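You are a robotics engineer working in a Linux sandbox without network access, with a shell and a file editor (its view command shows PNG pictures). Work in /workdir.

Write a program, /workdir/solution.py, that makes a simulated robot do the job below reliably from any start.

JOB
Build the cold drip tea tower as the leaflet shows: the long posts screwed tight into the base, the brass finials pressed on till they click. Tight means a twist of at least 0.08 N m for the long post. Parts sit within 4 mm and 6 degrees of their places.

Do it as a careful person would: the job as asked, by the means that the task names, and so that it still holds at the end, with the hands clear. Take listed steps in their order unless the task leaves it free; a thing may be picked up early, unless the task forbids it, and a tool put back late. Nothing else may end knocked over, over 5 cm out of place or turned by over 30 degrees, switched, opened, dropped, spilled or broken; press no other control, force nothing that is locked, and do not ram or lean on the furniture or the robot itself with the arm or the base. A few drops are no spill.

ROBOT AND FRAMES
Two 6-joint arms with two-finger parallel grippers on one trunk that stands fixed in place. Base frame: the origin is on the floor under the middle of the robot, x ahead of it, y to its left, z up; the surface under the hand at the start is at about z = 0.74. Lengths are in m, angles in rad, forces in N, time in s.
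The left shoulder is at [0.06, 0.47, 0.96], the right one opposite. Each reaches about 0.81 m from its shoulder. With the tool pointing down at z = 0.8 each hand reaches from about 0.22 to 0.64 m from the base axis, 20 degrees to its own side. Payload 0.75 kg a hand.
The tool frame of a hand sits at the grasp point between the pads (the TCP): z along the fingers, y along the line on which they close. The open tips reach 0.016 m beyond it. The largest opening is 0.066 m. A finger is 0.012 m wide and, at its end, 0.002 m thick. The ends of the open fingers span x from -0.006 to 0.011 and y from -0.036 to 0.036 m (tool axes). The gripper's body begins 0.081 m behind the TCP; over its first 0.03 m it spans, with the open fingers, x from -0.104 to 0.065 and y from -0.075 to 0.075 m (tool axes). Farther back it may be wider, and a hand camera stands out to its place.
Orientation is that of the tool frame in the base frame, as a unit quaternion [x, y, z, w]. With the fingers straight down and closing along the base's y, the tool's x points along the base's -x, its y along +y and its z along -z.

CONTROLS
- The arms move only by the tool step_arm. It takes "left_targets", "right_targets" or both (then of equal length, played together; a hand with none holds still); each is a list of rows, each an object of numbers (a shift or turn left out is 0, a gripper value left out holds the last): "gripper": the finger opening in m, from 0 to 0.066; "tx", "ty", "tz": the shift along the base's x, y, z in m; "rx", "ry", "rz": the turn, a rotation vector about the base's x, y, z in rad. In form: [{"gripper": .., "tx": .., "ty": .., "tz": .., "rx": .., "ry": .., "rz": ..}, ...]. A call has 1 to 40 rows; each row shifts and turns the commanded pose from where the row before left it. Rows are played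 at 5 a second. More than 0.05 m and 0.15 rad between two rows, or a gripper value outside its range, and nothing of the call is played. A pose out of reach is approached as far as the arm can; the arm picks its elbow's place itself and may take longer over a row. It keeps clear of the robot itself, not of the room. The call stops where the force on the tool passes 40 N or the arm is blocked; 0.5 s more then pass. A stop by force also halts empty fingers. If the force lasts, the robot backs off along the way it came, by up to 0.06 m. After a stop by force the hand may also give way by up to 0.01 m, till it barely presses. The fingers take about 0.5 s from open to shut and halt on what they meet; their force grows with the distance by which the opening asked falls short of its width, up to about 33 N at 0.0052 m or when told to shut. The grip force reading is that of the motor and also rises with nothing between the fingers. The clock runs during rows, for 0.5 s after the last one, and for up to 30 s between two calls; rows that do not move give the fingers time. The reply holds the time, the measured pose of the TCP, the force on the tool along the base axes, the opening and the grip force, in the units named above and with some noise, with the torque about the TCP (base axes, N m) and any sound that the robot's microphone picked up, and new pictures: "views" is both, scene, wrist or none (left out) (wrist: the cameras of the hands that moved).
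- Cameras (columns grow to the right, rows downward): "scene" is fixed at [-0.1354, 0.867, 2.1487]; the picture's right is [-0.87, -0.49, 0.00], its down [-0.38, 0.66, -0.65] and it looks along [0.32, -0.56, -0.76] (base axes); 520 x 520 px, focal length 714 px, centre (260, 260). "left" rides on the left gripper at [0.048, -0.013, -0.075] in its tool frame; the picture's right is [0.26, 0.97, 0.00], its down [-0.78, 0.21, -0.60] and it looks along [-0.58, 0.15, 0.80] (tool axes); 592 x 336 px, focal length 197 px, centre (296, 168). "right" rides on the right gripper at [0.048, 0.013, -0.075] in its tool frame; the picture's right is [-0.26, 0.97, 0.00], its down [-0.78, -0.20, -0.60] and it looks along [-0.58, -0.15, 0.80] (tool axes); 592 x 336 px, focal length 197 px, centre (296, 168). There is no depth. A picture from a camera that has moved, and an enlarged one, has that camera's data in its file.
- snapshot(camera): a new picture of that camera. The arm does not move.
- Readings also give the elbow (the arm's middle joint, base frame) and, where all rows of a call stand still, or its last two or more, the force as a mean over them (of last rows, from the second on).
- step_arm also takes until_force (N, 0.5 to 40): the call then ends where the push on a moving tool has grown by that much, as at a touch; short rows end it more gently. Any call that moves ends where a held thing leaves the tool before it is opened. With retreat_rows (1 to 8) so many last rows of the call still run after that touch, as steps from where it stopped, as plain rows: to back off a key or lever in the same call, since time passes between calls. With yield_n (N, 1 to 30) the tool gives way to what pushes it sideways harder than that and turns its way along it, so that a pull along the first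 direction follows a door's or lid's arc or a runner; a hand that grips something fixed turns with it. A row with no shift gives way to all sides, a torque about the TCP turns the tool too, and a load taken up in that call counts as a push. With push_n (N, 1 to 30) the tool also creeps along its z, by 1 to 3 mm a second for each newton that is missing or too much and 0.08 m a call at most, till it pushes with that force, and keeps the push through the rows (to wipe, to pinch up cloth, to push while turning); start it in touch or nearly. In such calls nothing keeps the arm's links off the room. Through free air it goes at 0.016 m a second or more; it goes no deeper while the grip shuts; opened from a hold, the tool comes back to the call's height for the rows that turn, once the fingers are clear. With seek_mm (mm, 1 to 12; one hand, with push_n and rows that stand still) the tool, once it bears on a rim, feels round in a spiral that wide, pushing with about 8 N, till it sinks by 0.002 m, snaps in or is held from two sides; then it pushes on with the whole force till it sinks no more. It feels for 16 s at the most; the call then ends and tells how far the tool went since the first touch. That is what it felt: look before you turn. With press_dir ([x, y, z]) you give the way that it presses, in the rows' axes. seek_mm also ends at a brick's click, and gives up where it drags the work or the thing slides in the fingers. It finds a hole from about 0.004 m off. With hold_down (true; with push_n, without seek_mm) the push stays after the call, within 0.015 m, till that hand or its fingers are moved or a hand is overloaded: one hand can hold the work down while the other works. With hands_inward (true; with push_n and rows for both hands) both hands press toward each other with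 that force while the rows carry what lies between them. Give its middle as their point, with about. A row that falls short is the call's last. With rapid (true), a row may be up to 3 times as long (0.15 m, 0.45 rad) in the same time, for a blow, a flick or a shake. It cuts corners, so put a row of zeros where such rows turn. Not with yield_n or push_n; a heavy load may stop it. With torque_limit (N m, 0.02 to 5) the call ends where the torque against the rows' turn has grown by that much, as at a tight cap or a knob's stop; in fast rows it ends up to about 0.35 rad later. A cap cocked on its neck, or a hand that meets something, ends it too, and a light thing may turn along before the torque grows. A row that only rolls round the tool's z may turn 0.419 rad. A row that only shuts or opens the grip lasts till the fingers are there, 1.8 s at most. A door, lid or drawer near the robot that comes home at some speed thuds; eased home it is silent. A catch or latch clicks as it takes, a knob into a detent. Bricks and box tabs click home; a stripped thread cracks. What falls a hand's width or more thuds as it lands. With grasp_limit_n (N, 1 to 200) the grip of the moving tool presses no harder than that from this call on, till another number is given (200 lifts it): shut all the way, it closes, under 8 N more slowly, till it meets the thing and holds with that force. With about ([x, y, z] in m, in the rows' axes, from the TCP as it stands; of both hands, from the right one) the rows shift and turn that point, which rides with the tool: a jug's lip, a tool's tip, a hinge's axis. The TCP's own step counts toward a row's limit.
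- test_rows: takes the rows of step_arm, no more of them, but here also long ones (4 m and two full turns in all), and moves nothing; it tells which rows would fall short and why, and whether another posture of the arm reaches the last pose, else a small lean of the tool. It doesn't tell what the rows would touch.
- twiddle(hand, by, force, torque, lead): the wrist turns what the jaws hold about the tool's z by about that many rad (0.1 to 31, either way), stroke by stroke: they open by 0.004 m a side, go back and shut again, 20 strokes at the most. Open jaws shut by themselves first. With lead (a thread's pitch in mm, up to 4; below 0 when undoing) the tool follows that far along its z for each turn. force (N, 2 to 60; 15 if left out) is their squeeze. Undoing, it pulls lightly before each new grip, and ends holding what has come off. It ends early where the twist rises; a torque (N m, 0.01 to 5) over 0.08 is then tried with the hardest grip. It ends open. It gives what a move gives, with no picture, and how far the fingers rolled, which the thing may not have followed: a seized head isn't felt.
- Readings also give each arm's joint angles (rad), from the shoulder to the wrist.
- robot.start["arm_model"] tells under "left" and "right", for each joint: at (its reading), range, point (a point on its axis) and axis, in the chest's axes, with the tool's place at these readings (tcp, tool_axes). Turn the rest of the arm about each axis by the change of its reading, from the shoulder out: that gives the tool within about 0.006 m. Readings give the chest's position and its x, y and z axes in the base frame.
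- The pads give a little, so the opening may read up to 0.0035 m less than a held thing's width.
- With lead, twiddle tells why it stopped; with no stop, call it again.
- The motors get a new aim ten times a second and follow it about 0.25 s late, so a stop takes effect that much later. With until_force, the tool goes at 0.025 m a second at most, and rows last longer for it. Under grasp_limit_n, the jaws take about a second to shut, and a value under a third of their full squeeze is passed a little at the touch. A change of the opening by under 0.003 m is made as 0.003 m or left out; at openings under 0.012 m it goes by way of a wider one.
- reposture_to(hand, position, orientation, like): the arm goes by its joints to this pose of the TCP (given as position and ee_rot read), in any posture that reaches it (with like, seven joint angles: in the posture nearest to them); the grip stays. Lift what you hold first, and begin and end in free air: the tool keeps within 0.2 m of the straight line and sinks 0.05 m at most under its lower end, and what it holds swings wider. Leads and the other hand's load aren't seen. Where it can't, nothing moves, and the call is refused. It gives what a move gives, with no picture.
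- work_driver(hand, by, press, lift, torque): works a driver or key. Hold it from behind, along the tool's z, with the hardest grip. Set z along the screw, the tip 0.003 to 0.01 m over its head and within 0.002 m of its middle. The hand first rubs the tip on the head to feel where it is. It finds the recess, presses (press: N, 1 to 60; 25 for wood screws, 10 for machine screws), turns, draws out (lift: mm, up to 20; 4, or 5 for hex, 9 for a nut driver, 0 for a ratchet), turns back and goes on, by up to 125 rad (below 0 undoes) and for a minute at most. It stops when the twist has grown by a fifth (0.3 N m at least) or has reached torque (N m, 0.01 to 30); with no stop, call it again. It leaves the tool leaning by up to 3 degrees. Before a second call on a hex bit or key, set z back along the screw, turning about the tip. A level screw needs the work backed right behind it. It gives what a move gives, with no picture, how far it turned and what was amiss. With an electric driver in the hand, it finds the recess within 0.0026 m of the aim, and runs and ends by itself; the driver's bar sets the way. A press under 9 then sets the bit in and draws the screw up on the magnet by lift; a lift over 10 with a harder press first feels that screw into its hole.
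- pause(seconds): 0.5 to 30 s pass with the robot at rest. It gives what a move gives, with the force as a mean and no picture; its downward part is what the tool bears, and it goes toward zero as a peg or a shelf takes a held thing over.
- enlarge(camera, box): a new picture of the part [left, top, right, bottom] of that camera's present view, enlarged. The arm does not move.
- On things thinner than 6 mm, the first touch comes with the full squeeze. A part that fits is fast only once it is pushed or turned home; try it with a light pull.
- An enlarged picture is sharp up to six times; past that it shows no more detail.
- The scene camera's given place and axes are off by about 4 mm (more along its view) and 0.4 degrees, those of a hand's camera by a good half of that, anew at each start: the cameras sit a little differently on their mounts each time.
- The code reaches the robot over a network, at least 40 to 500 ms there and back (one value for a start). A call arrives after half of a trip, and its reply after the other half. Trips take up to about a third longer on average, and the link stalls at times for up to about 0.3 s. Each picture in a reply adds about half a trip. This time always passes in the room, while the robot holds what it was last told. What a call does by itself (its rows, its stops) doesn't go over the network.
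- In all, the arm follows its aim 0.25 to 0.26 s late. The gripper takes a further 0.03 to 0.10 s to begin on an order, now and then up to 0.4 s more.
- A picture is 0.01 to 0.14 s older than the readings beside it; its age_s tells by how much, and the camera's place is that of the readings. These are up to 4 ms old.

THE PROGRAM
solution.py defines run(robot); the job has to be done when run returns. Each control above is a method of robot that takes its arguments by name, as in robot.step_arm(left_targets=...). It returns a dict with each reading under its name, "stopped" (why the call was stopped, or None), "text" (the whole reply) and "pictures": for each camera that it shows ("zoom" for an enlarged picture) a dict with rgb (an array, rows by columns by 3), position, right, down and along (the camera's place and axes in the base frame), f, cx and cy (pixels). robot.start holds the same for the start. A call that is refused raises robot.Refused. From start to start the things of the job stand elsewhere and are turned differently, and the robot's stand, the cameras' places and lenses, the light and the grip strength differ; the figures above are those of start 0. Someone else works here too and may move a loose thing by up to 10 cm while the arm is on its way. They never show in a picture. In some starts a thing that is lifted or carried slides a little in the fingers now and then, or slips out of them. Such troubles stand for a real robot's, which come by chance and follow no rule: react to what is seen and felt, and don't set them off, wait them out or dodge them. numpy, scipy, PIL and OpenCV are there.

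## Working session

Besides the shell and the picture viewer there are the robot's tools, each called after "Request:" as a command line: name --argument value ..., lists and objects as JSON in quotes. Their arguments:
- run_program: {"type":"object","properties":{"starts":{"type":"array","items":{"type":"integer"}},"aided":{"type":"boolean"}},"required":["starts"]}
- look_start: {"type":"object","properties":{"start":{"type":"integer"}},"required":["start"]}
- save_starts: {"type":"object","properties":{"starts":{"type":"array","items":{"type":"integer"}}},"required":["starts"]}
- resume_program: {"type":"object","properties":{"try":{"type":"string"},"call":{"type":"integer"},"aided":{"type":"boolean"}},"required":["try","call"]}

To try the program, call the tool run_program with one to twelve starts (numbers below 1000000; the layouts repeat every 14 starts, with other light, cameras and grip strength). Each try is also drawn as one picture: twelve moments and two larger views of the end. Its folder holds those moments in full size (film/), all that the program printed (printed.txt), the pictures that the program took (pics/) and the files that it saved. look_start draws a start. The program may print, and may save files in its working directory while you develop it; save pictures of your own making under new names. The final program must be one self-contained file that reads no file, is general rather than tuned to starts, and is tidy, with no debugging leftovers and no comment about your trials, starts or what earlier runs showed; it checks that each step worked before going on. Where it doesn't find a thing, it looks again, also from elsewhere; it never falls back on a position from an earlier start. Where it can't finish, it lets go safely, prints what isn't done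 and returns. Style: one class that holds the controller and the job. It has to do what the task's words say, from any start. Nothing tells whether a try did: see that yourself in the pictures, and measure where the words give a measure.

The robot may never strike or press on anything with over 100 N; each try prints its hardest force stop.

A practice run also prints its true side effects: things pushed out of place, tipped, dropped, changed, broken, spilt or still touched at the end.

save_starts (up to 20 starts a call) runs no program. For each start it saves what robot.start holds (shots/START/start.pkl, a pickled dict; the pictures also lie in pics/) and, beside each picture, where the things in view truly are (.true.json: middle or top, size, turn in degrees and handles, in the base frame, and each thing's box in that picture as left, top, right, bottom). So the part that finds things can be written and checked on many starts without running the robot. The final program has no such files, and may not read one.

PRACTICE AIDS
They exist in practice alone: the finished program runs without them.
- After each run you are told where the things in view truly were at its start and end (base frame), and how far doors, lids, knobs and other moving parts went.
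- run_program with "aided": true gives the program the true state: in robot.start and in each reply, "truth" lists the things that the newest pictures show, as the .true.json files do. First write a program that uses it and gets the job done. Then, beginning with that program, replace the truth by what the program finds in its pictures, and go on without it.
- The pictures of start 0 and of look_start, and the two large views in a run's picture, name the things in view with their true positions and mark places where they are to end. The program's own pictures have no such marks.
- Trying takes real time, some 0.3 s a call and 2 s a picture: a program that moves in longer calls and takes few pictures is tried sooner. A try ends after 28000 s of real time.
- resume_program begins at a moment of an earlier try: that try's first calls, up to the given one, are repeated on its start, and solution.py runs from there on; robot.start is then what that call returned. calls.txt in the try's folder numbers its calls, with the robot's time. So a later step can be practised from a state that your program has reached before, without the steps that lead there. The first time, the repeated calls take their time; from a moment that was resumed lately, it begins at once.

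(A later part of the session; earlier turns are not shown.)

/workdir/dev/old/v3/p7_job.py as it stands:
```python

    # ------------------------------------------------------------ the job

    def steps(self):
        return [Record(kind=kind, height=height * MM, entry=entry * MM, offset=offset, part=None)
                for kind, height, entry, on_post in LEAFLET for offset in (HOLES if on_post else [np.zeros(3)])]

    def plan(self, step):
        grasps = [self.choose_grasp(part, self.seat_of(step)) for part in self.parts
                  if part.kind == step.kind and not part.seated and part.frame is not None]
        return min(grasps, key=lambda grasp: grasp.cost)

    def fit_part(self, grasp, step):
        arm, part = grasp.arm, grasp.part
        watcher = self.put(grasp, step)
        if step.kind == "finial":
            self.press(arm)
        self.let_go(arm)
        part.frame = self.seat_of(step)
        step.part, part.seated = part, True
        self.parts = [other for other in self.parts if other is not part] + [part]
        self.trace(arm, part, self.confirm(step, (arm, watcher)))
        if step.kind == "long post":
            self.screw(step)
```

```bash
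cd /workdir/dev; cat p2_vision.py p3_ctl.py
```

```text
# ---------------------------------------------------------------- pictures

def picture_frame(picture):
    axes = np.array([picture["right"], picture["down"], picture["along"]]).T
    return pose(picture["position"], Rotation.from_matrix(axes).as_matrix())


def make_view(picture, camera):
    """A picture with its camera; several enlargements may share one camera."""
    rgb = np.asarray(picture["rgb"], np.float32)
    return Record(rgb=cv2.GaussianBlur(rgb, (0, 0), .7), camera=camera, f=picture["f"],
                  centre=np.array([picture["cx"], picture["cy"]]), size=np.array(rgb.shape[1::-1]),
                  hidden=np.zeros(rgb.shape[:2], np.uint8), slopes={})


def project(view, points):
    local = (points - place(view.camera.frame)) @ view.camera.frame[:3, :3]
    return view.centre + view.f * local[..., :2] / np.maximum(local[..., 2:], 1e-3), local[..., 2]


def pixels(image, uv):
    uv = np.clip(uv - .5, -5, 5000).astype(np.float32)
    return cv2.remap(image, uv[..., 0], uv[..., 1], cv2.INTER_LINEAR, borderMode=cv2.BORDER_REPLICATE)


def hide(view, points):
    """Marks the convex hull of the points as covered by the robot."""
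    uv, depth = project(view, points)
    if (depth > .004).sum() > 2:
        hull = cv2.convexHull(np.clip(uv[depth > .004], -9000, 9000).astype(np.int32))
        cv2.fillConvexPoly(view.hidden, hull, 1)


def in_sight(view, points):
    uv, depth = project(view, points)
    index = np.clip(uv, 0, view.size - 1).astype(int)
    inside = (depth > .015) & (uv > 3).all(-1) & (uv < view.size - 3).all(-1)
    return inside & (view.hidden[index[..., 1], index[..., 0]] == 0)


def behind(eye, points, part):
    """Which of the points does this part hide from the eye?"""
    back = np.linalg.inv(part.frame)
    start = apply(back, points)
    ray = apply(back, np.atleast_2d(eye)) - start
    rise = np.where(np.abs(ray[:, 2]) < 1e-9, 1e-9, ray[:, 2])
    nearest = -(start[:, :2] * ray[:, :2]).sum(1) / np.maximum((ray[:, :2] ** 2).sum(1), 1e-12)
    hit = np.zeros(len(points), bool)
    for outer, low, high, inner in part.drawing.solids[:part.drawing.opaque] + np.array([-.4, .4, -.4, .4]) * MM:
        t0, t1 = np.clip(np.sort([(low - start[:, 2]) / rise, (high - start[:, 2]) / rise], 0), 0, 1)
        radii = [norm(start[:, :2] + t[:, None] * ray[:, :2]) for t in (np.clip(nearest, t0, t1), t0, t1)]
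        hit |= (t1 > t0) & (radii[0] < outer) & (np.maximum(radii[1], radii[2]) > inner)
    return hit


def hiders(view, part, others):
    """Those of the others that may come between the camera and the part."""
    others = [other for other in others if other is not part and other.frame is not None and other.drawing.opaque]
    reach = [np.hypot(p.drawing.radius, p.drawing.height / 2) for p in (part, *others)]
    return [other for other, size in zip(others, reach[1:])
            if blocked(place(view.camera.frame), middle(part), middle(other)[None], size + reach[0])]


def outline(view, part, others=()):
    """The part's visible edge samples: place, normal in the picture (away from the material) and shade."""
    eye = apply(np.linalg.inv(part.frame), place(view.camera.frame)[None])[0]
    rims = part.drawing.rims
    points, out, (side, cap, mode, shade) = rims[:, :3], rims[:, 3:6], rims[:, 6:].T
    wall_shows, cap_shows = ((eye - points) * out).sum(1) * side > 0, (eye - points)[:, 2] * cap > 0
    keep = np.choose(mode.astype(int), [wall_shows ^ cap_shows, wall_shows | cap_shows, wall_shows & cap_shows])
    inward = np.where(cap_shows[:, None], -side[:, None] * out, -cap[:, None] * UP)
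    inward[mode == FOOT] = cap[mode == FOOT, None] * UP
    rows = [np.c_[points, np.cross(UP, out), inward, shade][keep]]
    r, z, slope, shade = part.drawing.walls.T
    cosine = (r + slope * (eye[2] - z)) / max(norm(eye[:2]), 1e-6)
    for sign in (1, -1):
        out = heading(np.arctan2(eye[1], eye[0]) + sign * np.arccos(np.clip(cosine, -1, 1)))
        samples = np.c_[r[:, None] * out + z[:, None] * UP, slope[:, None] * out + UP, -out, shade]
        rows.append(samples[np.abs(cosine) < .98])
    rows = np.vstack(rows)
    points = apply(part.frame, rows[:, :3])
    keep = in_sight(view, points)
    for other in (part, *others):
        if keep.any():
            keep[keep] = ~behind(place(view.camera.frame), points[keep], other)
    rows, points = rows[keep], points[keep]
    uv = project(view, points)[0]
    along, inward = (project(view, points + 1e-4 * rows[:, k:k + 3] @ part.frame[:3, :3].T)[0] - uv for k in (3, 6))
    normal = unit(along[:, ::-1] * [1, -1])
    normal *= np.where((normal * inward).sum(1, keepdims=True) > 0, -1, 1)
    return Record(points=points, normal=normal, shade=rows[:, 9])


def edge_support(view, edges, points, blur):
    """For many trial placements of the edge samples: how many of them the picture bears out, and how many it has in sight."""
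    blur = round(max(blur, .5) * 2) / 2
    if blur not in view.slopes:
        smooth = cv2.GaussianBlur(view.rgb, (0, 0), blur)
        view.slopes[blur] = [cv2.Sobel(smooth, -1, *d) * np.hypot(blur, 1) / 8 for d in ((1, 0), (0, 1))]
    uv = project(view, points)[0]
    gx, gy = (pixels(slope, uv) for slope in view.slopes[blur])
    nx, ny = edges.normal.T[:, :, None].astype(np.float32)
    across, along = gx * nx + gy * ny, gx * ny - gy * nx
    strength = norm(across) * (across.sum(-1) * edges.shade >= 0)
    aligned = np.clip(1 - 1.5 * norm(along) / (strength + 1e-3), 0, 1)
    visible = in_sight(view, points)
    return (np.clip((strength - 1.5) / 10, 0, 1) * aligned * visible).sum(1), visible.sum(1)


def find_edges(view, uv, edges, reach):
    """Distance in pixels from each sample to the likeliest edge along its normal, and whether there is one."""
    steps = np.arange(-np.ceil(reach.max()) - 1, np.ceil(reach.max()) + 1.1, .5)
    line = uv[:, None] + steps[None, :, None] * edges.normal[:, None]
    sideways = edges.normal[:, None, ::-1] * [1, -1]
    colour = sum(pixels(view.rgb, line + k * sideways) for k in (-1, 0, 1)) / 3
    change, steps = colour[:, 2:] - colour[:, :-2], steps[2:-2]
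    size = norm(change)
    before, at, after = size[:, :-2], size[:, 1:-1], size[:, 2:]
    peak = (at >= before) & (at > after) & (at > 4) & (change.sum(-1)[:, 1:-1] * edges.shade[:, None] >= 0)
    merit = peak * (np.abs(steps) <= reach[:, None]) * np.minimum(at, 40) * np.exp(-(steps / reach[:, None]) ** 2)
    best = np.arange(len(uv)), merit.argmax(1)
    bend = np.minimum(before[best] - 2 * at[best] + after[best], -1e-6)
    glare = .17 * np.sign(change.sum(-1)[:, 1:-1][best])
    return steps[best[1]] + .25 * np.clip((before[best] - after[best]) / bend, -2, 2) + glare, merit[best] > 0


def fit(views, parts, motions, others=(), slack=.003, gone=()):
    """Moves parts and cameras, in the given ways, so that the parts' outlines meet the pictures' edges.

    slack is how far off the outlines may be at first, and gone how far the first motions have gone already.
    Each part is told how many of its samples were in sight and which share of them was matched.
    Returns how far each motion went, in sigmas, and the covariance of that.
    """
    ends = np.cumsum([way[0][1].shape[1] for way in motions])
    free, amounts = {}, np.zeros(ends[-1])
    for way, end in zip(motions, ends):
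        for thing, twists in way:
            entry = free.setdefault(id(thing), Record(thing=thing, prior=thing.frame, twists=np.zeros((6, ends[-1]))))
            entry.twists[:, end - twists.shape[1]:end] = twists
    for scale in (1, .6, .35, .2, .1, 0, 0):
        samples = [np.zeros((0, 3 + len(amounts)))]
        for part in parts:
            part.seen = matched = 0
            for view in views:
                edges = outline(view, part, hiders(view, part, others or parts))
                if len(edges.points) < 3:
                    continue
                uv, depth = project(view, edges.points)
                noise = np.hypot(.3, .1 * MM * view.f / depth)
                reach = np.clip(scale * slack * view.f / depth, 1 + 3 * noise, 30)
                gap, found = find_edges(view, uv, edges, reach)
                part.seen += len(gap)
                matched += (found & (np.abs(gap) < 2.5 * noise)).sum()
                local = np.c_[edges.normal, -(edges.normal * (uv - view.centre)).sum(1) / view.f]
                push = (local * view.f / depth[:, None]) @ view.camera.frame[:3, :3].T
                slope = np.zeros((len(gap), len(amounts)))
                for thing, sign in ((part, 1), (view.camera, -1)):
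                    if id(thing) in free:
                        slope += sign * np.c_[push, np.cross(edges.points - place(thing.frame), push)] @ free[id(thing)].twists
                samples.append(np.c_[gap, noise, reach, slope][found])
            part.match = matched / max(part.seen, 1)
        samples = np.vstack(samples)
        (gap, noise, reach), slope = samples[:, :3].T, samples[:, 3:]
        step = np.zeros(len(amounts))
        for width in (1, .5, .3, .2):
            miss = (gap - slope @ step) / np.maximum(width * reach, noise)
            weighted = slope.T / (noise * (1 + miss ** 2)) ** 2
            knowledge = weighted @ slope + np.eye(len(amounts))
            step = np.linalg.solve(knowledge, weighted @ gap - amounts - np.pad(gone, (0, len(amounts) - len(gone))))
        amounts += step
        for entry in free.values():
            entry.thing.frame = nudged(entry.prior, entry.twists @ amounts)
    return amounts, np.linalg.inv(knowledge)


def support_at(views, part, frames, step, others=()):
    """The share of the part's outline that the views bear out at each of these nearby frames, which lie step apart."""
    moves = frames @ np.linalg.inv(part.frame)
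    tally = np.zeros((2, len(moves)))
    for view in views:
        edges = outline(view, part, hiders(view, part, others))
        if len(edges.points):
            if len(moves) > 50:
                edges = Record(**{name: values[::len(edges.points) // 70 + 1] for name, values in vars(edges).items()})
            blur = min(.4 * step * view.f / np.median(project(view, edges.points)[1]), 5)
            tally += np.hstack([edge_support(view, edges, apply(moves[k:k + 2000], edges.points), blur)
                                for k in range(0, len(moves), 2000)])
    return tally[0] / (tally[1] + 8)


def best_views(views, part, count):
    """The views that show the part largest."""
    points = np.array([place(part.frame), middle(part), top(part)])
    merits = [in_sight(view, points).mean() * view.f / max(project(view, points)[1][1], .05) for view in views]
    return [views[k] for k in np.argsort(merits)[::-1][:count] if merits[k] > 0]


def scan(views, part, frames, step, others):
    """The support at like frames spread over the table, taken patch by patch since the outline changes."""
    patches = np.unique(np.floor(place(frames)[:, :2] / .09), axis=0, return_inverse=True)[1].ravel()
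    support = np.zeros(len(frames))
    for patch in range(patches.max() + 1):
        inside = frames[patches == patch]
        part.frame = inside.mean(0)
        support[patches == patch] = support_at(best_views(views, part, 3), part, inside, step, others)
    return support


def lattice(step, *halves):
    ticks = [np.arange(-round(half / step), round(half / step) + 1) * step for half in halves]
    return np.stack(np.meshgrid(*ticks, indexing="ij"), -1).reshape(-1, len(halves))


def swivel(views, parts, half, step):
    """Turns the views' camera to where the outlines of the parts find the most support."""
    camera = views[0].camera
    turns = turn(lattice(step, half, half, half))
    total = np.zeros(len(turns))
    for view in views:
        for part in parts:
            edges = outline(view, part, [p for p in parts if p is not part])
            if len(edges.points):
                trials = (edges.points - place(camera.frame)) @ turns + place(camera.frame)
                total += edge_support(view, edges, trials, .5 * step * view.f)[0]
    camera.frame = pose(place(camera.frame), turns[total.argmax()] @ camera.frame[:3, :3])


# ---------------------------------------------------------------- the robot's bulk

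# Sections of a finger: z, its span along x, and that along y from the pad's face.
FINGER = np.array([(16, -1, 11, 0, 3), (0, -7, 14, 0, 9), (-20, -14, 17, 1, 16), (-45, -25, 28, 3, 24), (-62, -27, 28, 4, 25)])


def finger_corners(opening, sign):
    """Corners of the convex hull of one finger, with some room round it, in the tool frame."""
    return MM * np.array([(x, sign * (opening / 2 / MM + y), z + 2) for z, x0, x1, y0, y1 in FINGER
                          for x in (x0 - 2, x1 + 1) for y in (y0 - 1, y1 + 1)])


def finger_balls():
    """Small balls along the edges of the fingertip, and larger ones that fill the rest of the finger."""
    balls = [(5, 1.5, 14.5, 1.5), (3, 5, -3, 5), (2, 8, -17, 7), (0, 12, -35, 10), (0, 15, -55, 12), (-3, 15, -70, 18)]
    for z, size in ((15, 1), (9, 1), (3, 2), (-5, 3), (-14, 4), (-25, 6), (-38, 9), (-55, 11)):
        x0, x1, y0, y1 = (np.interp(-z, -FINGER[:, 0], column) for column in FINGER.T[1:])
        across = (y0 + size, y1 - size) if size < 9 else ((y0 + y1) / 2,)
        balls += [(x, y, z, size) for x in (x0 + size, x1 - size) for y in across]
    return np.array(balls)


FINGER_FILLING = finger_balls()
FINGER_BALLS = 2 * len(FINGER_FILLING)


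def hand_balls(opening, side):
    """Balls (x, y, z, radius) in the tool frame that fill the hand; the fingers come first."""
    fingers = [(FINGER_FILLING + [0, opening / 2 / MM, 0, 0]) * [1, sign, 1, 1] for sign in (1, -1)]
    balls = [(x, y, -95, 18) for x in (-12, 8) for y in (-62, -38, -13, 13, 38, 62)]
    balls += [(55, -13 * side, -85, 16), (32, -13 * side, -87, 10), (-45, 0, -110, 16)]
    balls += [(x, y, z, 20) for x, z in ((-75, -112), (-92, -100)) for y in (-8, 8)]
    balls += [(0, 0, -120, 32), (0, 0, -150, 36), (0, 0, -180, 38), (0, 0, -210, 38)]
    return MM * np.vstack(fingers + [balls])


def arm_balls(arm, q, opening):
    """Centres of the balls that fill the hand and the arm at the readings q, and their radii."""
    frame, _, points = forward(arm, q + misreading(arm, q))
    hand = hand_balls(opening, arm.side)
    t = np.linspace(0, .87, 7)[:, None]
    links = [(1 - t) * points[..., k, None, :] + t * points[..., k + 1, None, :] for k in (2, 1)]
    radii = np.r_[hand[:, 3], .055, .045, .035, .035, .04, .04, .04, .06, .045, .04, .04, .04, .04, .055]
    return np.concatenate([apply(frame, hand[:, :3])] + links, -2) + arm.errors[6:9], radii


def gap_to(part, centres, radii):
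    """Distance from each ball to the part's solids; for far balls it is only a lower bound."""
    size = part.drawing
    gaps = norm(centres - middle(part)) - np.hypot(size.radius, size.height / 2) - radii
    near = gaps < .04
    local = (centres[near] - place(part.frame)) @ part.frame[:3, :3]
    r, z = norm(local[:, :2]), local[:, 2]
    outer, low, high, inner = size.solids.T[:, :, None]
    dr, dz = np.maximum(r - outer, np.where(inner > 0, inner - r, -1)), np.maximum(low - z, z - high)
    apart = np.hypot(np.maximum(dr, 0), np.maximum(dz, 0)) + np.minimum(np.maximum(dr, dz), 0)
    gaps[near] = apart.min(0) - np.broadcast_to(radii, near.shape)[near]
    return gaps


def middle(part):
    return place(part.frame) + part.frame[:3, 2] * part.drawing.height / 2


def top(part):
    return place(part.frame) + part.frame[:3, 2] * part.drawing.height


def landmark(part):
    """The point round which the part's drawn edges lie."""
    return place(part.frame) + part.frame[:3, 2] * part.drawing.rims[:, 2].mean()


def trust(part):
    """How well the last fit bore the part out."""
    return part.match * part.seen / (part.seen + 20)


def askew(part, twist):
    """How much the twist turns the part in ways that matter."""
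    return norm(twist[3:5]) + 2 * abs(twist[5]) * (part.kind == "shelf")


def overlap(part, other):
    balls = part.drawing.balls
    return gap_to(other, apply(part.frame, balls[:, :3]), balls[:, 3]).min() < -.008


def blocked(eyes, points, centres, radii):
    """Does any ball lie across the line of sight from each eye to its point?"""
    ray, to_ball = (points - eyes)[..., None, :], centres - eyes[..., None, :]
    t = np.clip((to_ball * ray).sum(-1) / (ray * ray).sum(-1), 0, 1)
    return (norm(to_ball - t[..., None] * ray) < radii).any(-1)
class Setback(Exception):
    """A step did not work out."""


class TowerBuilder:
    """Controls both arms and builds the tower."""

    def __init__(self, robot):
        self.robot = robot
        self.now = robot.start
        chest = np.array(self.now["chest position"])
        self.arms = [make_arm(name, self.now["arm_model"][name], chest) for name in HANDS]
        self.left, self.right = self.arms
        self.clicks = 0
        self.take_in(self.now)
        for arm in self.arms:
            arm.command = arm.joints
            arm.lens = np.linalg.inv(forward(arm, arm.joints)[0]) @ picture_frame(self.now["pictures"][arm.name])
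        self.optics = {name: make_view(picture, None) for name, picture in self.now["pictures"].items()}
        self.scene = Record(name="scene", frame=picture_frame(self.now["pictures"]["scene"]))
        self.parts = [new_part(kind) for kind, count in KIT.items() for _ in range(count)]
        self.base, self.fixtures = self.parts[0], []
        self.base.seated, self.home = True, None
        self.board, self.leaflet = np.array([.47, 0, TABLE + BOARD[2]]), .225
        self.steps = [Record(kind=kind, height=height * MM, entry=entry * MM, offset=offset, part=None, done=False)
                      for kind, height, entry, on_post in LEAFLET for offset in (HOLES if on_post else [np.zeros(3)])]
        self.chance = np.random.default_rng(0)

    # ------------------------------------------------------------ talking to the robot

    def call(self, control, **arguments):
        try:
            reply = getattr(self.robot, control)(**arguments)
        except self.robot.Refused as refusal:
            raise Setback(f"{control} was refused: {refusal}") from refusal
        self.clicks += "click" in str(reply.get("text", "")).lower()
        if "left_position" in reply:
            self.take_in(reply)
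        return reply

    def take_in(self, reply):
        self.now = reply
        for arm in self.arms:
            arm.joints = joints_read(arm, reply)
            arm.width = reply[arm.name + "_width"]
            arm.force = np.array(reply[arm.name + "_contact_force"])
            arm.frame = true_frame(arm, arm.joints)
            if arm.held:
                arm.held.frame = arm.frame @ arm.hold

    def other(self, arm):
        return self.right if arm is self.left else self.left

    # ------------------------------------------------------------ moving

    def send(self, arm, commands, opening=None, **options):
        """Plays joint commands, one a row; the opening is set in the first row."""
        frames = forward(arm, np.vstack([arm.command, commands]))[0]
        rows = []
        for start, goal in zip(frames, frames[1:]):
            twist = twist_between(start, goal)
            pieces = int(max(norm(twist[:3]) / .048, norm(twist[3:]) / .145)) + 1
            rows += [dict(zip(("tx", "ty", "tz", "rx", "ry", "rz"), (twist / pieces).tolist())) for _ in range(pieces)]
        if opening is not None:
            rows[0]["gripper"] = arm.opening = float(opening)
        arm.command = np.array(commands[-1])
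        for k in range(0, len(rows), 40):
            reply = self.call("step_arm", **{arm.name + "_targets": rows[k:k + 40]}, **options)
            if reply["stopped"]:
                arm.command = arm.joints
                raise Setback(f"the {arm.name} arm was {reply['stopped']}")

    def follow(self, arm, path, wait=0, learn=True, **options):
        """Drives the joints along a path of readings, leading each by as much as its friction holds it back."""
        start = at = arm.joints
        command, way, commands = arm.command, np.zeros(6), []
        for q in path:
            moves = np.abs(q - at) > .001
            way, at = np.where(moves, np.sign(q - at), way), np.where(moves, q, at)
            command = np.where(way != 0, q - arm.sag + way * arm.play, command)
            commands.append(command)
        self.send(arm, [arm.command] * wait + commands + [command], **options)
        if learn:
            self.learn_sag(arm, way * (np.abs(arm.joints - start) > .003), .6)

    def learn_sag(self, arm, way, trust):
        """Updates the sag from where the joints have come to rest after sliding this way."""
        lag = arm.joints - arm.command
        arm.sag = np.where(way != 0, arm.sag + trust * (lag + way * arm.play - arm.sag), arm.sag)
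        arm.sag = np.clip(arm.sag, lag - arm.play - .002, lag + arm.play + .002)

    def line(self, arm, start, goal, step=.02):
        """Joint readings, one a row, along the straight way between two frames."""
        twist = twist_between(start, goal)
        rows = int(max(norm(twist[:3]) / step, norm(twist[3:]) / (5 * step))) + 1
        return inverse(arm, between(start, goal, np.arange(1, rows + 1) / rows))

    def glide(self, arm, goal, step=.01, **options):
        self.follow(arm, self.line(arm, arm.frame, goal, step), **options)

    def nudge(self, arm, point, shift, step=.004, learn=True, **options):
        """Shifts a point that rides with the tool. The command does not turn, so the arm moves at its finest."""
        start, aim = arm.joints, forward(arm, arm.command)[0]
        lag = start - arm.command
        low, high = np.minimum(arm.sag - arm.play, lag) - lag, np.maximum(arm.sag + arm.play, lag) - lag
        to_joints = np.linalg.inv(jacobian(arm, arm.command))[:, :3]
        to_point = jacobian(arm, start + misreading(arm, start), point - arm.errors[6:9])[:3]
        rows, move, moves = int(norm(shift) / step) + 1, np.zeros(3), []
        for k in range(1, rows + 1):
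            for _ in range(80):
                slide = np.clip(0, to_joints @ move + low, to_joints @ move + high)
                move = move + .5 * (shift * k / rows - to_point @ slide)
            moves.append(move)
        self.send(arm, solve(arm, shifted(aim, np.array(moves + [move]))), **options)
        if learn:
            went = arm.joints - start
            self.learn_sag(arm, np.sign(went) * (np.abs(went) > .002) * (went * slide > 0), .7)

    def settle(self, arm, goal, within, tries=2):
        """Nudges the tool till it is that near the goal."""
        for _ in range(tries):
            if norm(goal - place(arm.frame)) > within:
                self.nudge(arm, place(arm.frame), goal - place(arm.frame))

    def swing(self, arm, way, pace):
        """Moves the joints straight from waypoint to waypoint, starting and ending softly."""
        path = [arm.joints[None]]
        for q in way:
            start = path[-1][-1]
            rows = int(np.abs((q - start) * [1.5, 1.5, 1.5, 1, 1, .8]).max() / pace * 1.3) + 2
            t = np.arange(1, rows + 1)[:, None] / rows
            path.append(start + (t - .1 * np.sin(2 * np.pi * t)) * (q - start))
        self.follow(arm, np.vstack(path[1:]), learn=False)

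    def resync(self, arm, goal):
        """Ends a move at these joints by an absolute command, since relative rows drift."""
        arm.sag = SAG.copy()
        q = goal - arm.sag
        frame = forward(arm, q)[0]
        self.call("reposture_to", hand=arm.name, position=place(frame).tolist(),
                  orientation=Rotation.from_matrix(frame[:3, :3]).as_quat().tolist(),
                  like=np.insert(arm.sign * q, 2, 0).tolist())
        arm.command = q

    def grip(self, arm, opening, **options):
        self.send(arm, [arm.command], opening=opening, **options)

    # ------------------------------------------------------------ looking

    def camera_of(self, arm):
        return Record(name=arm.name, frame=camera_frame(arm, arm.joints), arm=arm, joints=arm.joints)

    def shoot(self, camera, centre=None, half=None):
        """A new picture, enlarged round the ball of that centre and half size if one is given."""
        whole = self.optics[camera.name]
        whole.camera = camera
        if centre is None:
            picture = self.call("snapshot", camera=camera.name)["pictures"][camera.name]
        else:
            uv, depth = project(whole, centre)
            extent = whole.size * np.clip(half * whole.f / max(depth, .01) / whole.size[1], 1 / 12, .5)
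            uv = np.clip(uv, extent, whole.size - extent)
            picture = self.call("enlarge", camera=camera.name, box=np.r_[uv - extent, uv + extent].tolist())["pictures"]["zoom"]
        view = make_view(picture, camera)
        self.mask_robot(view, centre)
        return view

    def mask_robot(self, view, subject=None):
        """Marks where the arms cover the picture; what lies behind the subject covers nothing of it."""
        eye = place(view.camera.frame)
        corners = np.vstack([lattice(1, 1, 1, 1)[:13], lattice(1, 1, 1, 1)[14:]])
        for arm in self.arms:
            centres, radii = arm_balls(arm, arm.joints, arm.width)
            if arm.name == view.camera.name:
                for sign in (1, -1):
                    hide(view, apply(arm.frame, finger_corners(arm.width, sign)))
                continue
            for centre, radius in zip(centres, radii):
                if subject is None or norm(centre - eye) - radius < norm(subject - eye) + .02:
                    hide(view, centre + (radius + .002) * unit(corners))

    def carried(self, part):
        return any(part is arm.held for arm in self.arms)
```

```bash
cd /workdir/dev; cat p4_plan.py p5_grasp.py p7_job.py
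```

```text
    # ------------------------------------------------------------ keeping clear

    def room_gaps(self, centres, radii, spare=()):
        """Distance from each ball to the table, leaflet, next workplace, platform and all things but those spared."""
        x, y, z = np.moveaxis(centres - self.board, -1, 0)
        off_board = (np.abs(x) > BOARD[0] + radii) | (np.abs(y) > BOARD[1] + radii)
        gaps = np.min([z + BOARD[2] * off_board, self.leaflet + .25 * np.clip(z, 0, .5) - x,
                       np.max([.57 - np.abs(y), z - .17, .28 - centres[..., 0]], 0)], 0) - radii
        gaps = np.minimum(gaps, np.maximum(centres[..., 0] - PLATFORM[0], centres[..., 2] - PLATFORM[1]) - radii)
        for part in self.parts + self.fixtures:
            if part.frame is not None and not self.carried(part) and not any(part is other for other in spare):
                gaps = np.minimum(gaps, gap_to(part, centres, radii))
        return gaps

    def bulk(self, arm, q):
        """Balls that fill the arm and what it carries."""
        centres, radii = arm_balls(arm, q, arm.width)
        if arm.held:
            balls = arm.held.drawing.balls
            centres = np.concatenate([centres, apply(true_frame(arm, q) @ arm.hold, balls[:, :3])], -2)
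            radii = np.r_[radii, balls[:, 3]]
        return centres, radii

    def arm_gaps(self, arm, centres, radii):
        """Distance from each ball to the other arm."""
        other = self.other(arm)
        there, sizes = self.bulk(other, other.joints)
        apart = cdist(centres.reshape(-1, 3), there) - sizes
        return apart.min(1).reshape(centres.shape[:-1]) - radii

    def clearance(self, arm, q):
        centres, radii = self.bulk(arm, q)
        return np.minimum(self.room_gaps(centres, radii), self.arm_gaps(arm, centres, radii) - .01).min(-1)

    def passable(self, arm, starts, goals, ends):
        """Which straight joint moves keep clear? Near the ends (joints, clearance) less room is asked."""
        starts, goals = np.broadcast_arrays(starts, goals)
        counts = (np.abs((goals - starts) * REACHES).sum(-1) / .025).astype(int) + 2
        q = np.concatenate([np.linspace(a, b, n) for a, b, n in zip(starts, goals, counts)])
        frames = true_frame(arm, q)
        wanted = np.min([gap - .002 + .25 * norm((q - end) * REACHES) for end, gap in ends] + [np.full(len(q), .022)], 0)
        fine = self.clearance(arm, q) > wanted
        if arm.held and arm.held.kind in GLASSWARE:
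            fine &= (frames @ arm.hold)[:, 2, 2] > np.cos(lean(arm.held.frame) + .25)
        return np.logical_and.reduceat(fine, np.cumsum(counts) - counts)

    def route(self, arm, goal):
        """Waypoints of a free way to these joints, or None."""
        start = arm.joints
        ends = [(q, self.clearance(arm, q[None])[0]) for q in (start, goal)]
        if self.passable(arm, start[None], goal[None], ends)[0]:
            return [goal]
        first, last = true_frame(arm, start), true_frame(arm, goal)
        for scatter in (.03, .06, .1, .14):
            vias = between(first, last, np.clip(self.chance.uniform(-.3, 1.3, 120), 0, 1))
            rise = self.chance.uniform(0, 4 * scatter, (120, 1)) * UP
            vias = inverse(arm, shifted(vias, self.chance.normal(0, scatter, (120, 3)) * [1, 1, 0] + rise))
            if not arm.held:
                vias[::3] = start + self.chance.uniform(0, 1, (40, 1)) * (goal - start)
                vias[::3, 1:] += self.chance.uniform(.1, 1, (40, 1)) * (PARKED - vias[::3])[:, 1:]
            vias = vias[margin(arm, vias) > 0]
            vias = vias[self.clearance(arm, vias) > .025][:45]
            if not len(vias):
                continue
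            out, back = vias[self.passable(arm, start, vias, ends)], vias[self.passable(arm, vias, goal, ends)]
            pairs = np.array([(a, b) for a in out for b in back]).reshape(-1, 2, 6)
            length = sum(norm((a - b) * REACHES) for a, b in ((start, pairs[:, 0]), (pairs[:, 0], pairs[:, 1]), (pairs[:, 1], goal)))
            pairs = pairs[np.argsort(length + .1 * (pairs[:, 0] != pairs[:, 1]).any(-1))[:80]]
            for k in range(0, len(pairs), 16):
                for a, b in pairs[k:k + 16][self.passable(arm, pairs[k:k + 16, 0], pairs[k:k + 16, 1], ends)]:
                    return [a, goal] if (a == b).all() else [a, b, goal]
        return None

    def travel(self, arm, goal, may_displace=True):
        """Moves the arm through free air to these joints; the other arm makes way if it has to."""
        other = self.other(arm)
        way = self.route(arm, goal) if self.arm_gaps(arm, *self.bulk(arm, goal)).min() > .03 else None
        if way is None and may_displace and not other.held:
            self.park(other)
            way = self.route(arm, goal)
        if way is None:
            raise Setback(f"the {arm.name} arm finds no free way")
        self.move(arm, way)

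    def move(self, arm, way):
        self.swing(arm, way, .09 if arm.held else .14)
        self.resync(arm, way[-1])

    def park(self, arm, posture=PARKED):
        goal = posture * [arm.side, 1, 1, 1, 1, 1]
        if np.abs(arm.joints - goal).max() > .1:
            self.travel(arm, goal, may_displace=False)

    def viewpoints(self, arm, points, distance, elevation, azimuth, reserved, room):
        """Joints from which the hand's camera sees the points, near that distance, elevation and (either) azimuth.

        They keep clear of the other arm at its present and its reserved joints.
        """
        count, target, other = 2500, np.mean(points, 0), self.other(arm)
        home = np.arctan2(*(arm.shoulder - target)[1::-1])
        turned, raised = home + self.chance.uniform(-1.7, 1.7, count), self.chance.uniform(.05, 1.55, count)
        far = distance * np.exp(self.chance.uniform(-.15, .7, count))
        axes = tool_axes(turned + np.pi, np.pi / 2 - raised, self.chance.normal(0, 1, count))
        axes = axes @ turn(self.chance.normal([.08 * arm.side, .3, 0], .1, (count, 3)))
        eyes = target + far[:, None] * (np.cos(raised)[:, None] * heading(turned) + np.sin(raised)[:, None] * UP)
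        q = np.vstack([arm.joints, inverse(arm, pose(eyes - axes @ place(arm.lens), axes))])
        cameras = true_frame(arm, q) @ arm.lens
        eyes, sight = place(cameras), apply(np.linalg.inv(cameras), target[None])[:, 0]
        away = unit(eyes - target)
        cost = 2 * np.abs(np.log(norm(sight) / distance)) + 1.5 * np.abs(np.arcsin(away[:, 2]) - elevation)
        cost += .6 * norm((q - arm.joints) * REACHES) - .6 * (np.arange(len(q)) == 0)
        if azimuth is not None:
            cost += 1.5 * np.abs(np.sin(np.arctan2(away[:, 1], away[:, 0]) - azimuth))
        aimed = (np.abs(sight[:, 0]) < .6 * sight[:, 2]) & (np.abs(sight[:, 1] + .3 * sight[:, 2]) < .3 * sight[:, 2])
        keep = np.nonzero((margin(arm, q) > 0) & aimed)[0]
        keep = keep[np.argsort(cost[keep])[:500]]
        keep = keep[self.clearance(arm, q[keep]) > room]
        mine, sizes = self.bulk(arm, q[keep])
        for joints in reserved:
            theirs, radii = self.bulk(other, joints)
            clear = (cdist(mine.reshape(-1, 3), theirs) - radii).min(1).reshape(len(keep), -1) - sizes > .03
            keep, mine = keep[clear.all(1)], mine[clear.all(1)]
        centres, radii = arm_balls(other, reserved[0] if len(reserved) else other.joints, other.width)
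        for point in points:
            hidden = blocked(eyes[keep], point, centres, radii + .003)
            for part in self.parts:
                if part.frame is not None and not self.carried(part) and gap_to(part, point[None], 0.0)[0] > .001:
                    hidden |= behind(eyes[keep], np.tile(point, (len(keep), 1)), part)
            cost[keep] += 6 * hidden / len(points)
        return q[keep[np.argsort(cost[keep])[:4]]]

    def look_from(self, arm, points, distance, elevation, azimuth=None, reserved=(), room=.025):
        """Brings the hand's camera to a viewpoint. Tells whether it got to one."""
        for q in self.viewpoints(arm, np.atleast_2d(points), distance, elevation, azimuth, reserved, room):
            if (q == arm.joints).all():
                return True
            way = self.route(arm, q)
            if way is not None:
                self.move(arm, way)
                return True
        return False


    # ------------------------------------------------------------ choosing a grasp

    def site_costs(self, arm, part, frame, rise, back=APPROACH, ways=slice(None)):
        """How awkward it is to hold the part at that frame in each way, to come and go, and to raise it."""
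        how, stand_in = HANDLING[part.kind], Record(drawing=part.drawing, frame=frame)
        tools = frame @ how.tools[ways].reshape(-1, 4, 4)
        stations = [(backed(tools, k * back), how.opening) for k in ((0, .4, 1) if back else (0,))]
        stations += [(shifted(tools, up * UP), how.width) for up in np.arange(rise, 0, -.045)]
        q = inverse(arm, np.array([frames for frames, _ in stations]))
        room = margin(arm, q).min(0)
        costs = np.where(room > 0, .08 / (np.maximum(room, 0) + .04), np.inf)
        for k, (_, opening) in enumerate(stations):
            alive = np.nonzero(np.isfinite(costs))[0]
            centres, radii = arm_balls(arm, q[k, alive], opening)
            gaps = self.room_gaps(centres, radii, [part])
            if opening == how.opening:
                gaps = np.minimum(gaps, gap_to(stand_in, centres, radii))
            gap = np.minimum(2 * gaps[:, :FINGER_BALLS].min(1), gaps[:, FINGER_BALLS:].min(1))
            costs[alive] += np.where(gap > .003, np.maximum(.015 / np.maximum(gap, .003) - 1, 0) / (1 + k), np.inf)
        all_costs = np.full(how.tools.shape[:2], np.inf)
        all_costs[ways] = costs.reshape(-1, len(AZIMUTHS))
        return all_costs

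    def site(self, part, frame, rise):
        """The costs at that frame by arm, way, turn of the part that makes no difference to it, and remaining azimuth."""
        period = len(AZIMUTHS) // 3 if part.kind == "shelf" else 1
        costs = np.array([self.site_costs(arm, part, frame, rise) + HANDLING[part.kind].dislike / 2 for arm in self.arms])
        return Record(frame=frame, costs=costs.reshape(2, -1, len(AZIMUTHS) // period, period), period=period)

    def leg(self, part, start, end):
        """The easiest grasp that takes the part from one site to another."""
        costs = start.costs.min(2) + end.costs.min(2)
        hand, way, phase = np.unravel_index(costs.argmin(), costs.shape)
        first, last = (site.costs[hand, way, :, phase].argmin() * site.period for site in (start, end))
        return Record(arm=self.arms[hand], part=part, cost=costs.min(), tool=HANDLING[part.kind].tools[way, first + phase],
                      origin=start.frame, goal=end.frame, final=True,
                      spin=pose(np.zeros(3), about(2, AZIMUTHS[last] - AZIMUTHS[first])))

    def free_spots(self, part, count):
        """Places on the board with room round them, within easy reach of the arms."""
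        spots = self.board + lattice(.02, BOARD[0] - .045, BOARD[1] - .045, 0)
        room = np.min([norm((spots - middle(other))[:, :2]) - other.drawing.radius - .03 * other.seated
                       for other in self.around(part)], 0) - part.drawing.radius
        reaches = np.array([norm((spots - arm.shoulder)[:, :2]) for arm in self.arms])
        merit = np.minimum(room, .06) - .3 * np.maximum(reaches.min(0) - .5, 0) - .3 * np.maximum(reaches.max(0) - .62, 0)
        chosen = []
        for k in np.argsort(-merit):
            if room[k] > .02 and len(chosen) < count and all(norm(spots[k] - spot) > .05 for spot in chosen):
                chosen.append(spots[k])
        return chosen

    def stopovers(self, part):
        """Sites where the part can be set down to be gripped anew."""
        spots = self.free_spots(part, 10)
        frames = [pose(spot) for spot in spots if part.kind not in ("long post", "shelf", "globe")]
        if part.kind == "globe":
            frames = [shifted(cup.frame, .004 * UP) for cup in self.fixtures if cup.kind == "cup"]
        elif lean(part.frame) > 1:
            frames += [frame for spot in spots[:3] for frame in resting(part.drawing, spot, np.pi / 2, AZIMUTHS[::3])]
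        return [self.site(part, frame, LIFT) for frame in frames]

    def relays(self, part, start, end, stops):
        """The first legs of ways that lead over one or two of the stops; each costs as much as its whole way."""
        onward = np.array([self.leg(part, stop, end).cost for stop in stops])
        grasps = [self.leg(part, start, stop) for stop in stops]
        for grasp, stop, direct in zip(grasps, stops, onward):
            further = min(self.leg(part, stop, other).cost + rest for other, rest in zip(stops, onward))
            grasp.cost, grasp.final = grasp.cost + STOPOVER + min(direct, STOPOVER + further), False
        return grasps

    def choose_grasp(self, part, step):
        """The first leg of the easiest way of the part to the step's seat."""
        start, end = self.site(part, part.frame, LIFT), self.site(part, self.seat_of(step), HANDLING[part.kind].rise)
        grasps = [self.leg(part, start, end)]
        if grasps[0].cost > 2 * STOPOVER and np.isfinite(start.costs).any():
            grasps += self.relays(part, start, end, self.stopovers(part))
        return min(grasps, key=lambda grasp: grasp.cost)

    def choose_rescue(self, part):
        """The grasp that moves the part away if the growing tower would shut it in, or None."""
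        step = [step for step in self.steps if step.kind == part.kind][-1]
        start, fixtures = self.site(part, part.frame, LIFT), self.fixtures
        ghost = Record(**{**vars(self.base), "drawing": drawing([], [], [(82, 0, step.height / MM)])})
        self.fixtures = fixtures + [ghost]
        shut_in = self.site(part, part.frame, LIFT).costs.min() > start.costs.min() + STOPOVER
        stops = self.stopovers(part) if shut_in else []
        self.fixtures = fixtures
        if stops:
            end = self.site(part, self.seat_of(step), HANDLING[part.kind].rise)
            grasp = min(self.relays(part, start, end, stops), key=lambda grasp: grasp.cost)
            return grasp if np.isfinite(grasp.cost) else None
        return None

    def choose_turning(self, part):
        """The hand and the way to hold the standing post that make for long, easy strokes."""
        how, frame, choices = HANDLING[part.kind], pose(place(part.frame)), []
        for arm in self.arms:
            costs = worst = self.site_costs(arm, part, frame, 0, back=0) + how.dislike
            entries = self.site_costs(arm, part, frame, 0)
            for steps in range(1, 19):
                worst = np.maximum(worst, np.roll(costs, -steps, 1))
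                easiest = np.min([np.roll(entries, -k, 1) for k in range(steps + 1)], 0)
                total = worst + .3 * easiest + 40 / steps
                way, low = np.unravel_index(total.argmin(), total.shape)
                entry = np.roll(entries[way], -low)[:steps + 1].argmin()
                choices.append(Record(cost=total.min(), arm=arm, part=part, tool=how.tools[way, low],
                                      entry=AZIMUTHS[entry], sweep=AZIMUTHS[steps]))
        return min(choices, key=lambda choice: choice.cost)

    # ------------------------------------------------------------ the job

    def loose(self):
        return [part for part in self.parts if not part.seated and not part.lost]

    def plan(self, step):
        """The next grasp: one that saves a part from being shut in, or else one that serves the step."""
        for part in self.loose():
            grasp = part.kind not in (step.kind, "long post", "shelf") and self.choose_rescue(part)
            if grasp:
                return grasp
        alike = [other for other in self.steps if other.height == step.height and other.part is None]
        grasps = [[self.choose_grasp(part, other) for part in self.loose() if part.kind == step.kind] for other in alike]
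        if not grasps[0]:
            raise Setback(f"no {step.kind} is to be found")
        costs = np.minimum([[grasp.cost for grasp in row] for row in grasps], [[1000]] + [[100]] * (len(alike) - 1))
        rows, columns = linear_sum_assignment(costs)
        grasp = grasps[0][columns[0] if rows[0] == 0 else costs[0].argmin()]
        if not np.isfinite(grasp.cost):
            raise Setback(f"no way is found to bring the {step.kind} to its place")
        return grasp

    def fit_part(self, arm, step):
        """Puts the held part in its place, lets go of it and checks that it stays there."""
        part = arm.held
        watcher = self.put(arm, step)
        step.done = self.press(arm) if step.kind == "finial" else step.kind != "long post"
        self.let_go(arm)
        part.frame = self.seat_of(step)
        step.part, part.seated = part, True
        miss = self.confirm(step, (arm, watcher))
        if miss is None or norm(miss[:2]) > .003 or abs(miss[2]) > (step.entry if step.kind == "finial" else .003) or norm(miss[3:5]) > .08:
            step.part, step.done, part.seated, part.lost = None, False, False, miss is None
            raise Setback(f"the {step.kind} does not sit in its place")

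    def press_again(self, step):
        site = self.site(step.part, step.part.frame, 0)
        grasp = self.leg(step.part, site, site)
        self.seize(grasp)
        step.done = self.press(grasp.arm)
        self.let_go(grasp.arm)
        miss = self.confirm(step, [grasp.arm])
        step.done |= miss is not None and miss[2] > -.001

    def advance(self, step):
        """Does the next thing that the step needs."""
        arm = next((arm for arm in self.arms if arm.held), None)
        if step.part is not None:
            (self.screw if step.kind == "long post" else self.press_again)(step)
        elif arm is None:
            self.check_scene()
            self.take(self.plan(step))
        elif arm.grasp.final:
            self.fit_part(arm, step)
        else:
            self.set_down(arm, arm.grasp.goal @ arm.grasp.spin)

    def recover(self):
        """Brings both hands into free air after a setback, and notes what has slipped out of them."""
        for arm in self.arms:
            part = arm.held
            if part and arm.width < HANDLING[part.kind].width - .008:
                arm.held, part.lost = None, not part.seated
            with suppress(Setback):
                self.resync(arm, arm.joints)
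                if arm.held and arm.held.seated:
                    self.let_go(arm)
                elif arm.held:
                    self.nudge(arm, place(arm.frame), .03 * UP, step=.007)
                elif self.clearance(arm, arm.joints[None])[0] < .02:
                    self.grip(arm, min(arm.width + .016, OPEN))
                    self.nudge(arm, place(arm.frame), -APPROACH * arm.frame[:3, 2], step=.008)

    def carry_out(self, step):
        """Works at the step till it is done, or till setbacks or detours have become too many."""
        setbacks = 0
        for _ in range(40):
            try:
                self.advance(step)
            except Setback as trouble:
                print(f"Setback: {trouble}.")
                setbacks += 1
                self.recover()
            if step.done or setbacks > 6:
                break
        return step.done

    def withdraw(self):
        """Sets down what a hand still holds and takes both hands away from the work."""
        for arm in self.arms:
            with suppress(Setback):
                if arm.held:
                    self.put_aside(arm)
                self.park(arm)

    def put_aside(self, arm):
        """Sets the held part down where it was taken from."""
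        self.set_down(arm, arm.grasp.origin)

    def build(self):
        try:
            self.prepare()
        except Setback as trouble:
            print(f"The tower is not begun: {trouble}.")
            return
        for step in self.steps:
            if not self.carry_out(step):
                break
        self.withdraw()
        missing = [step.kind for step in self.steps if not step.done]
        print(f"Not done: {', '.join(missing)}." if missing else "The tower is built.")
```

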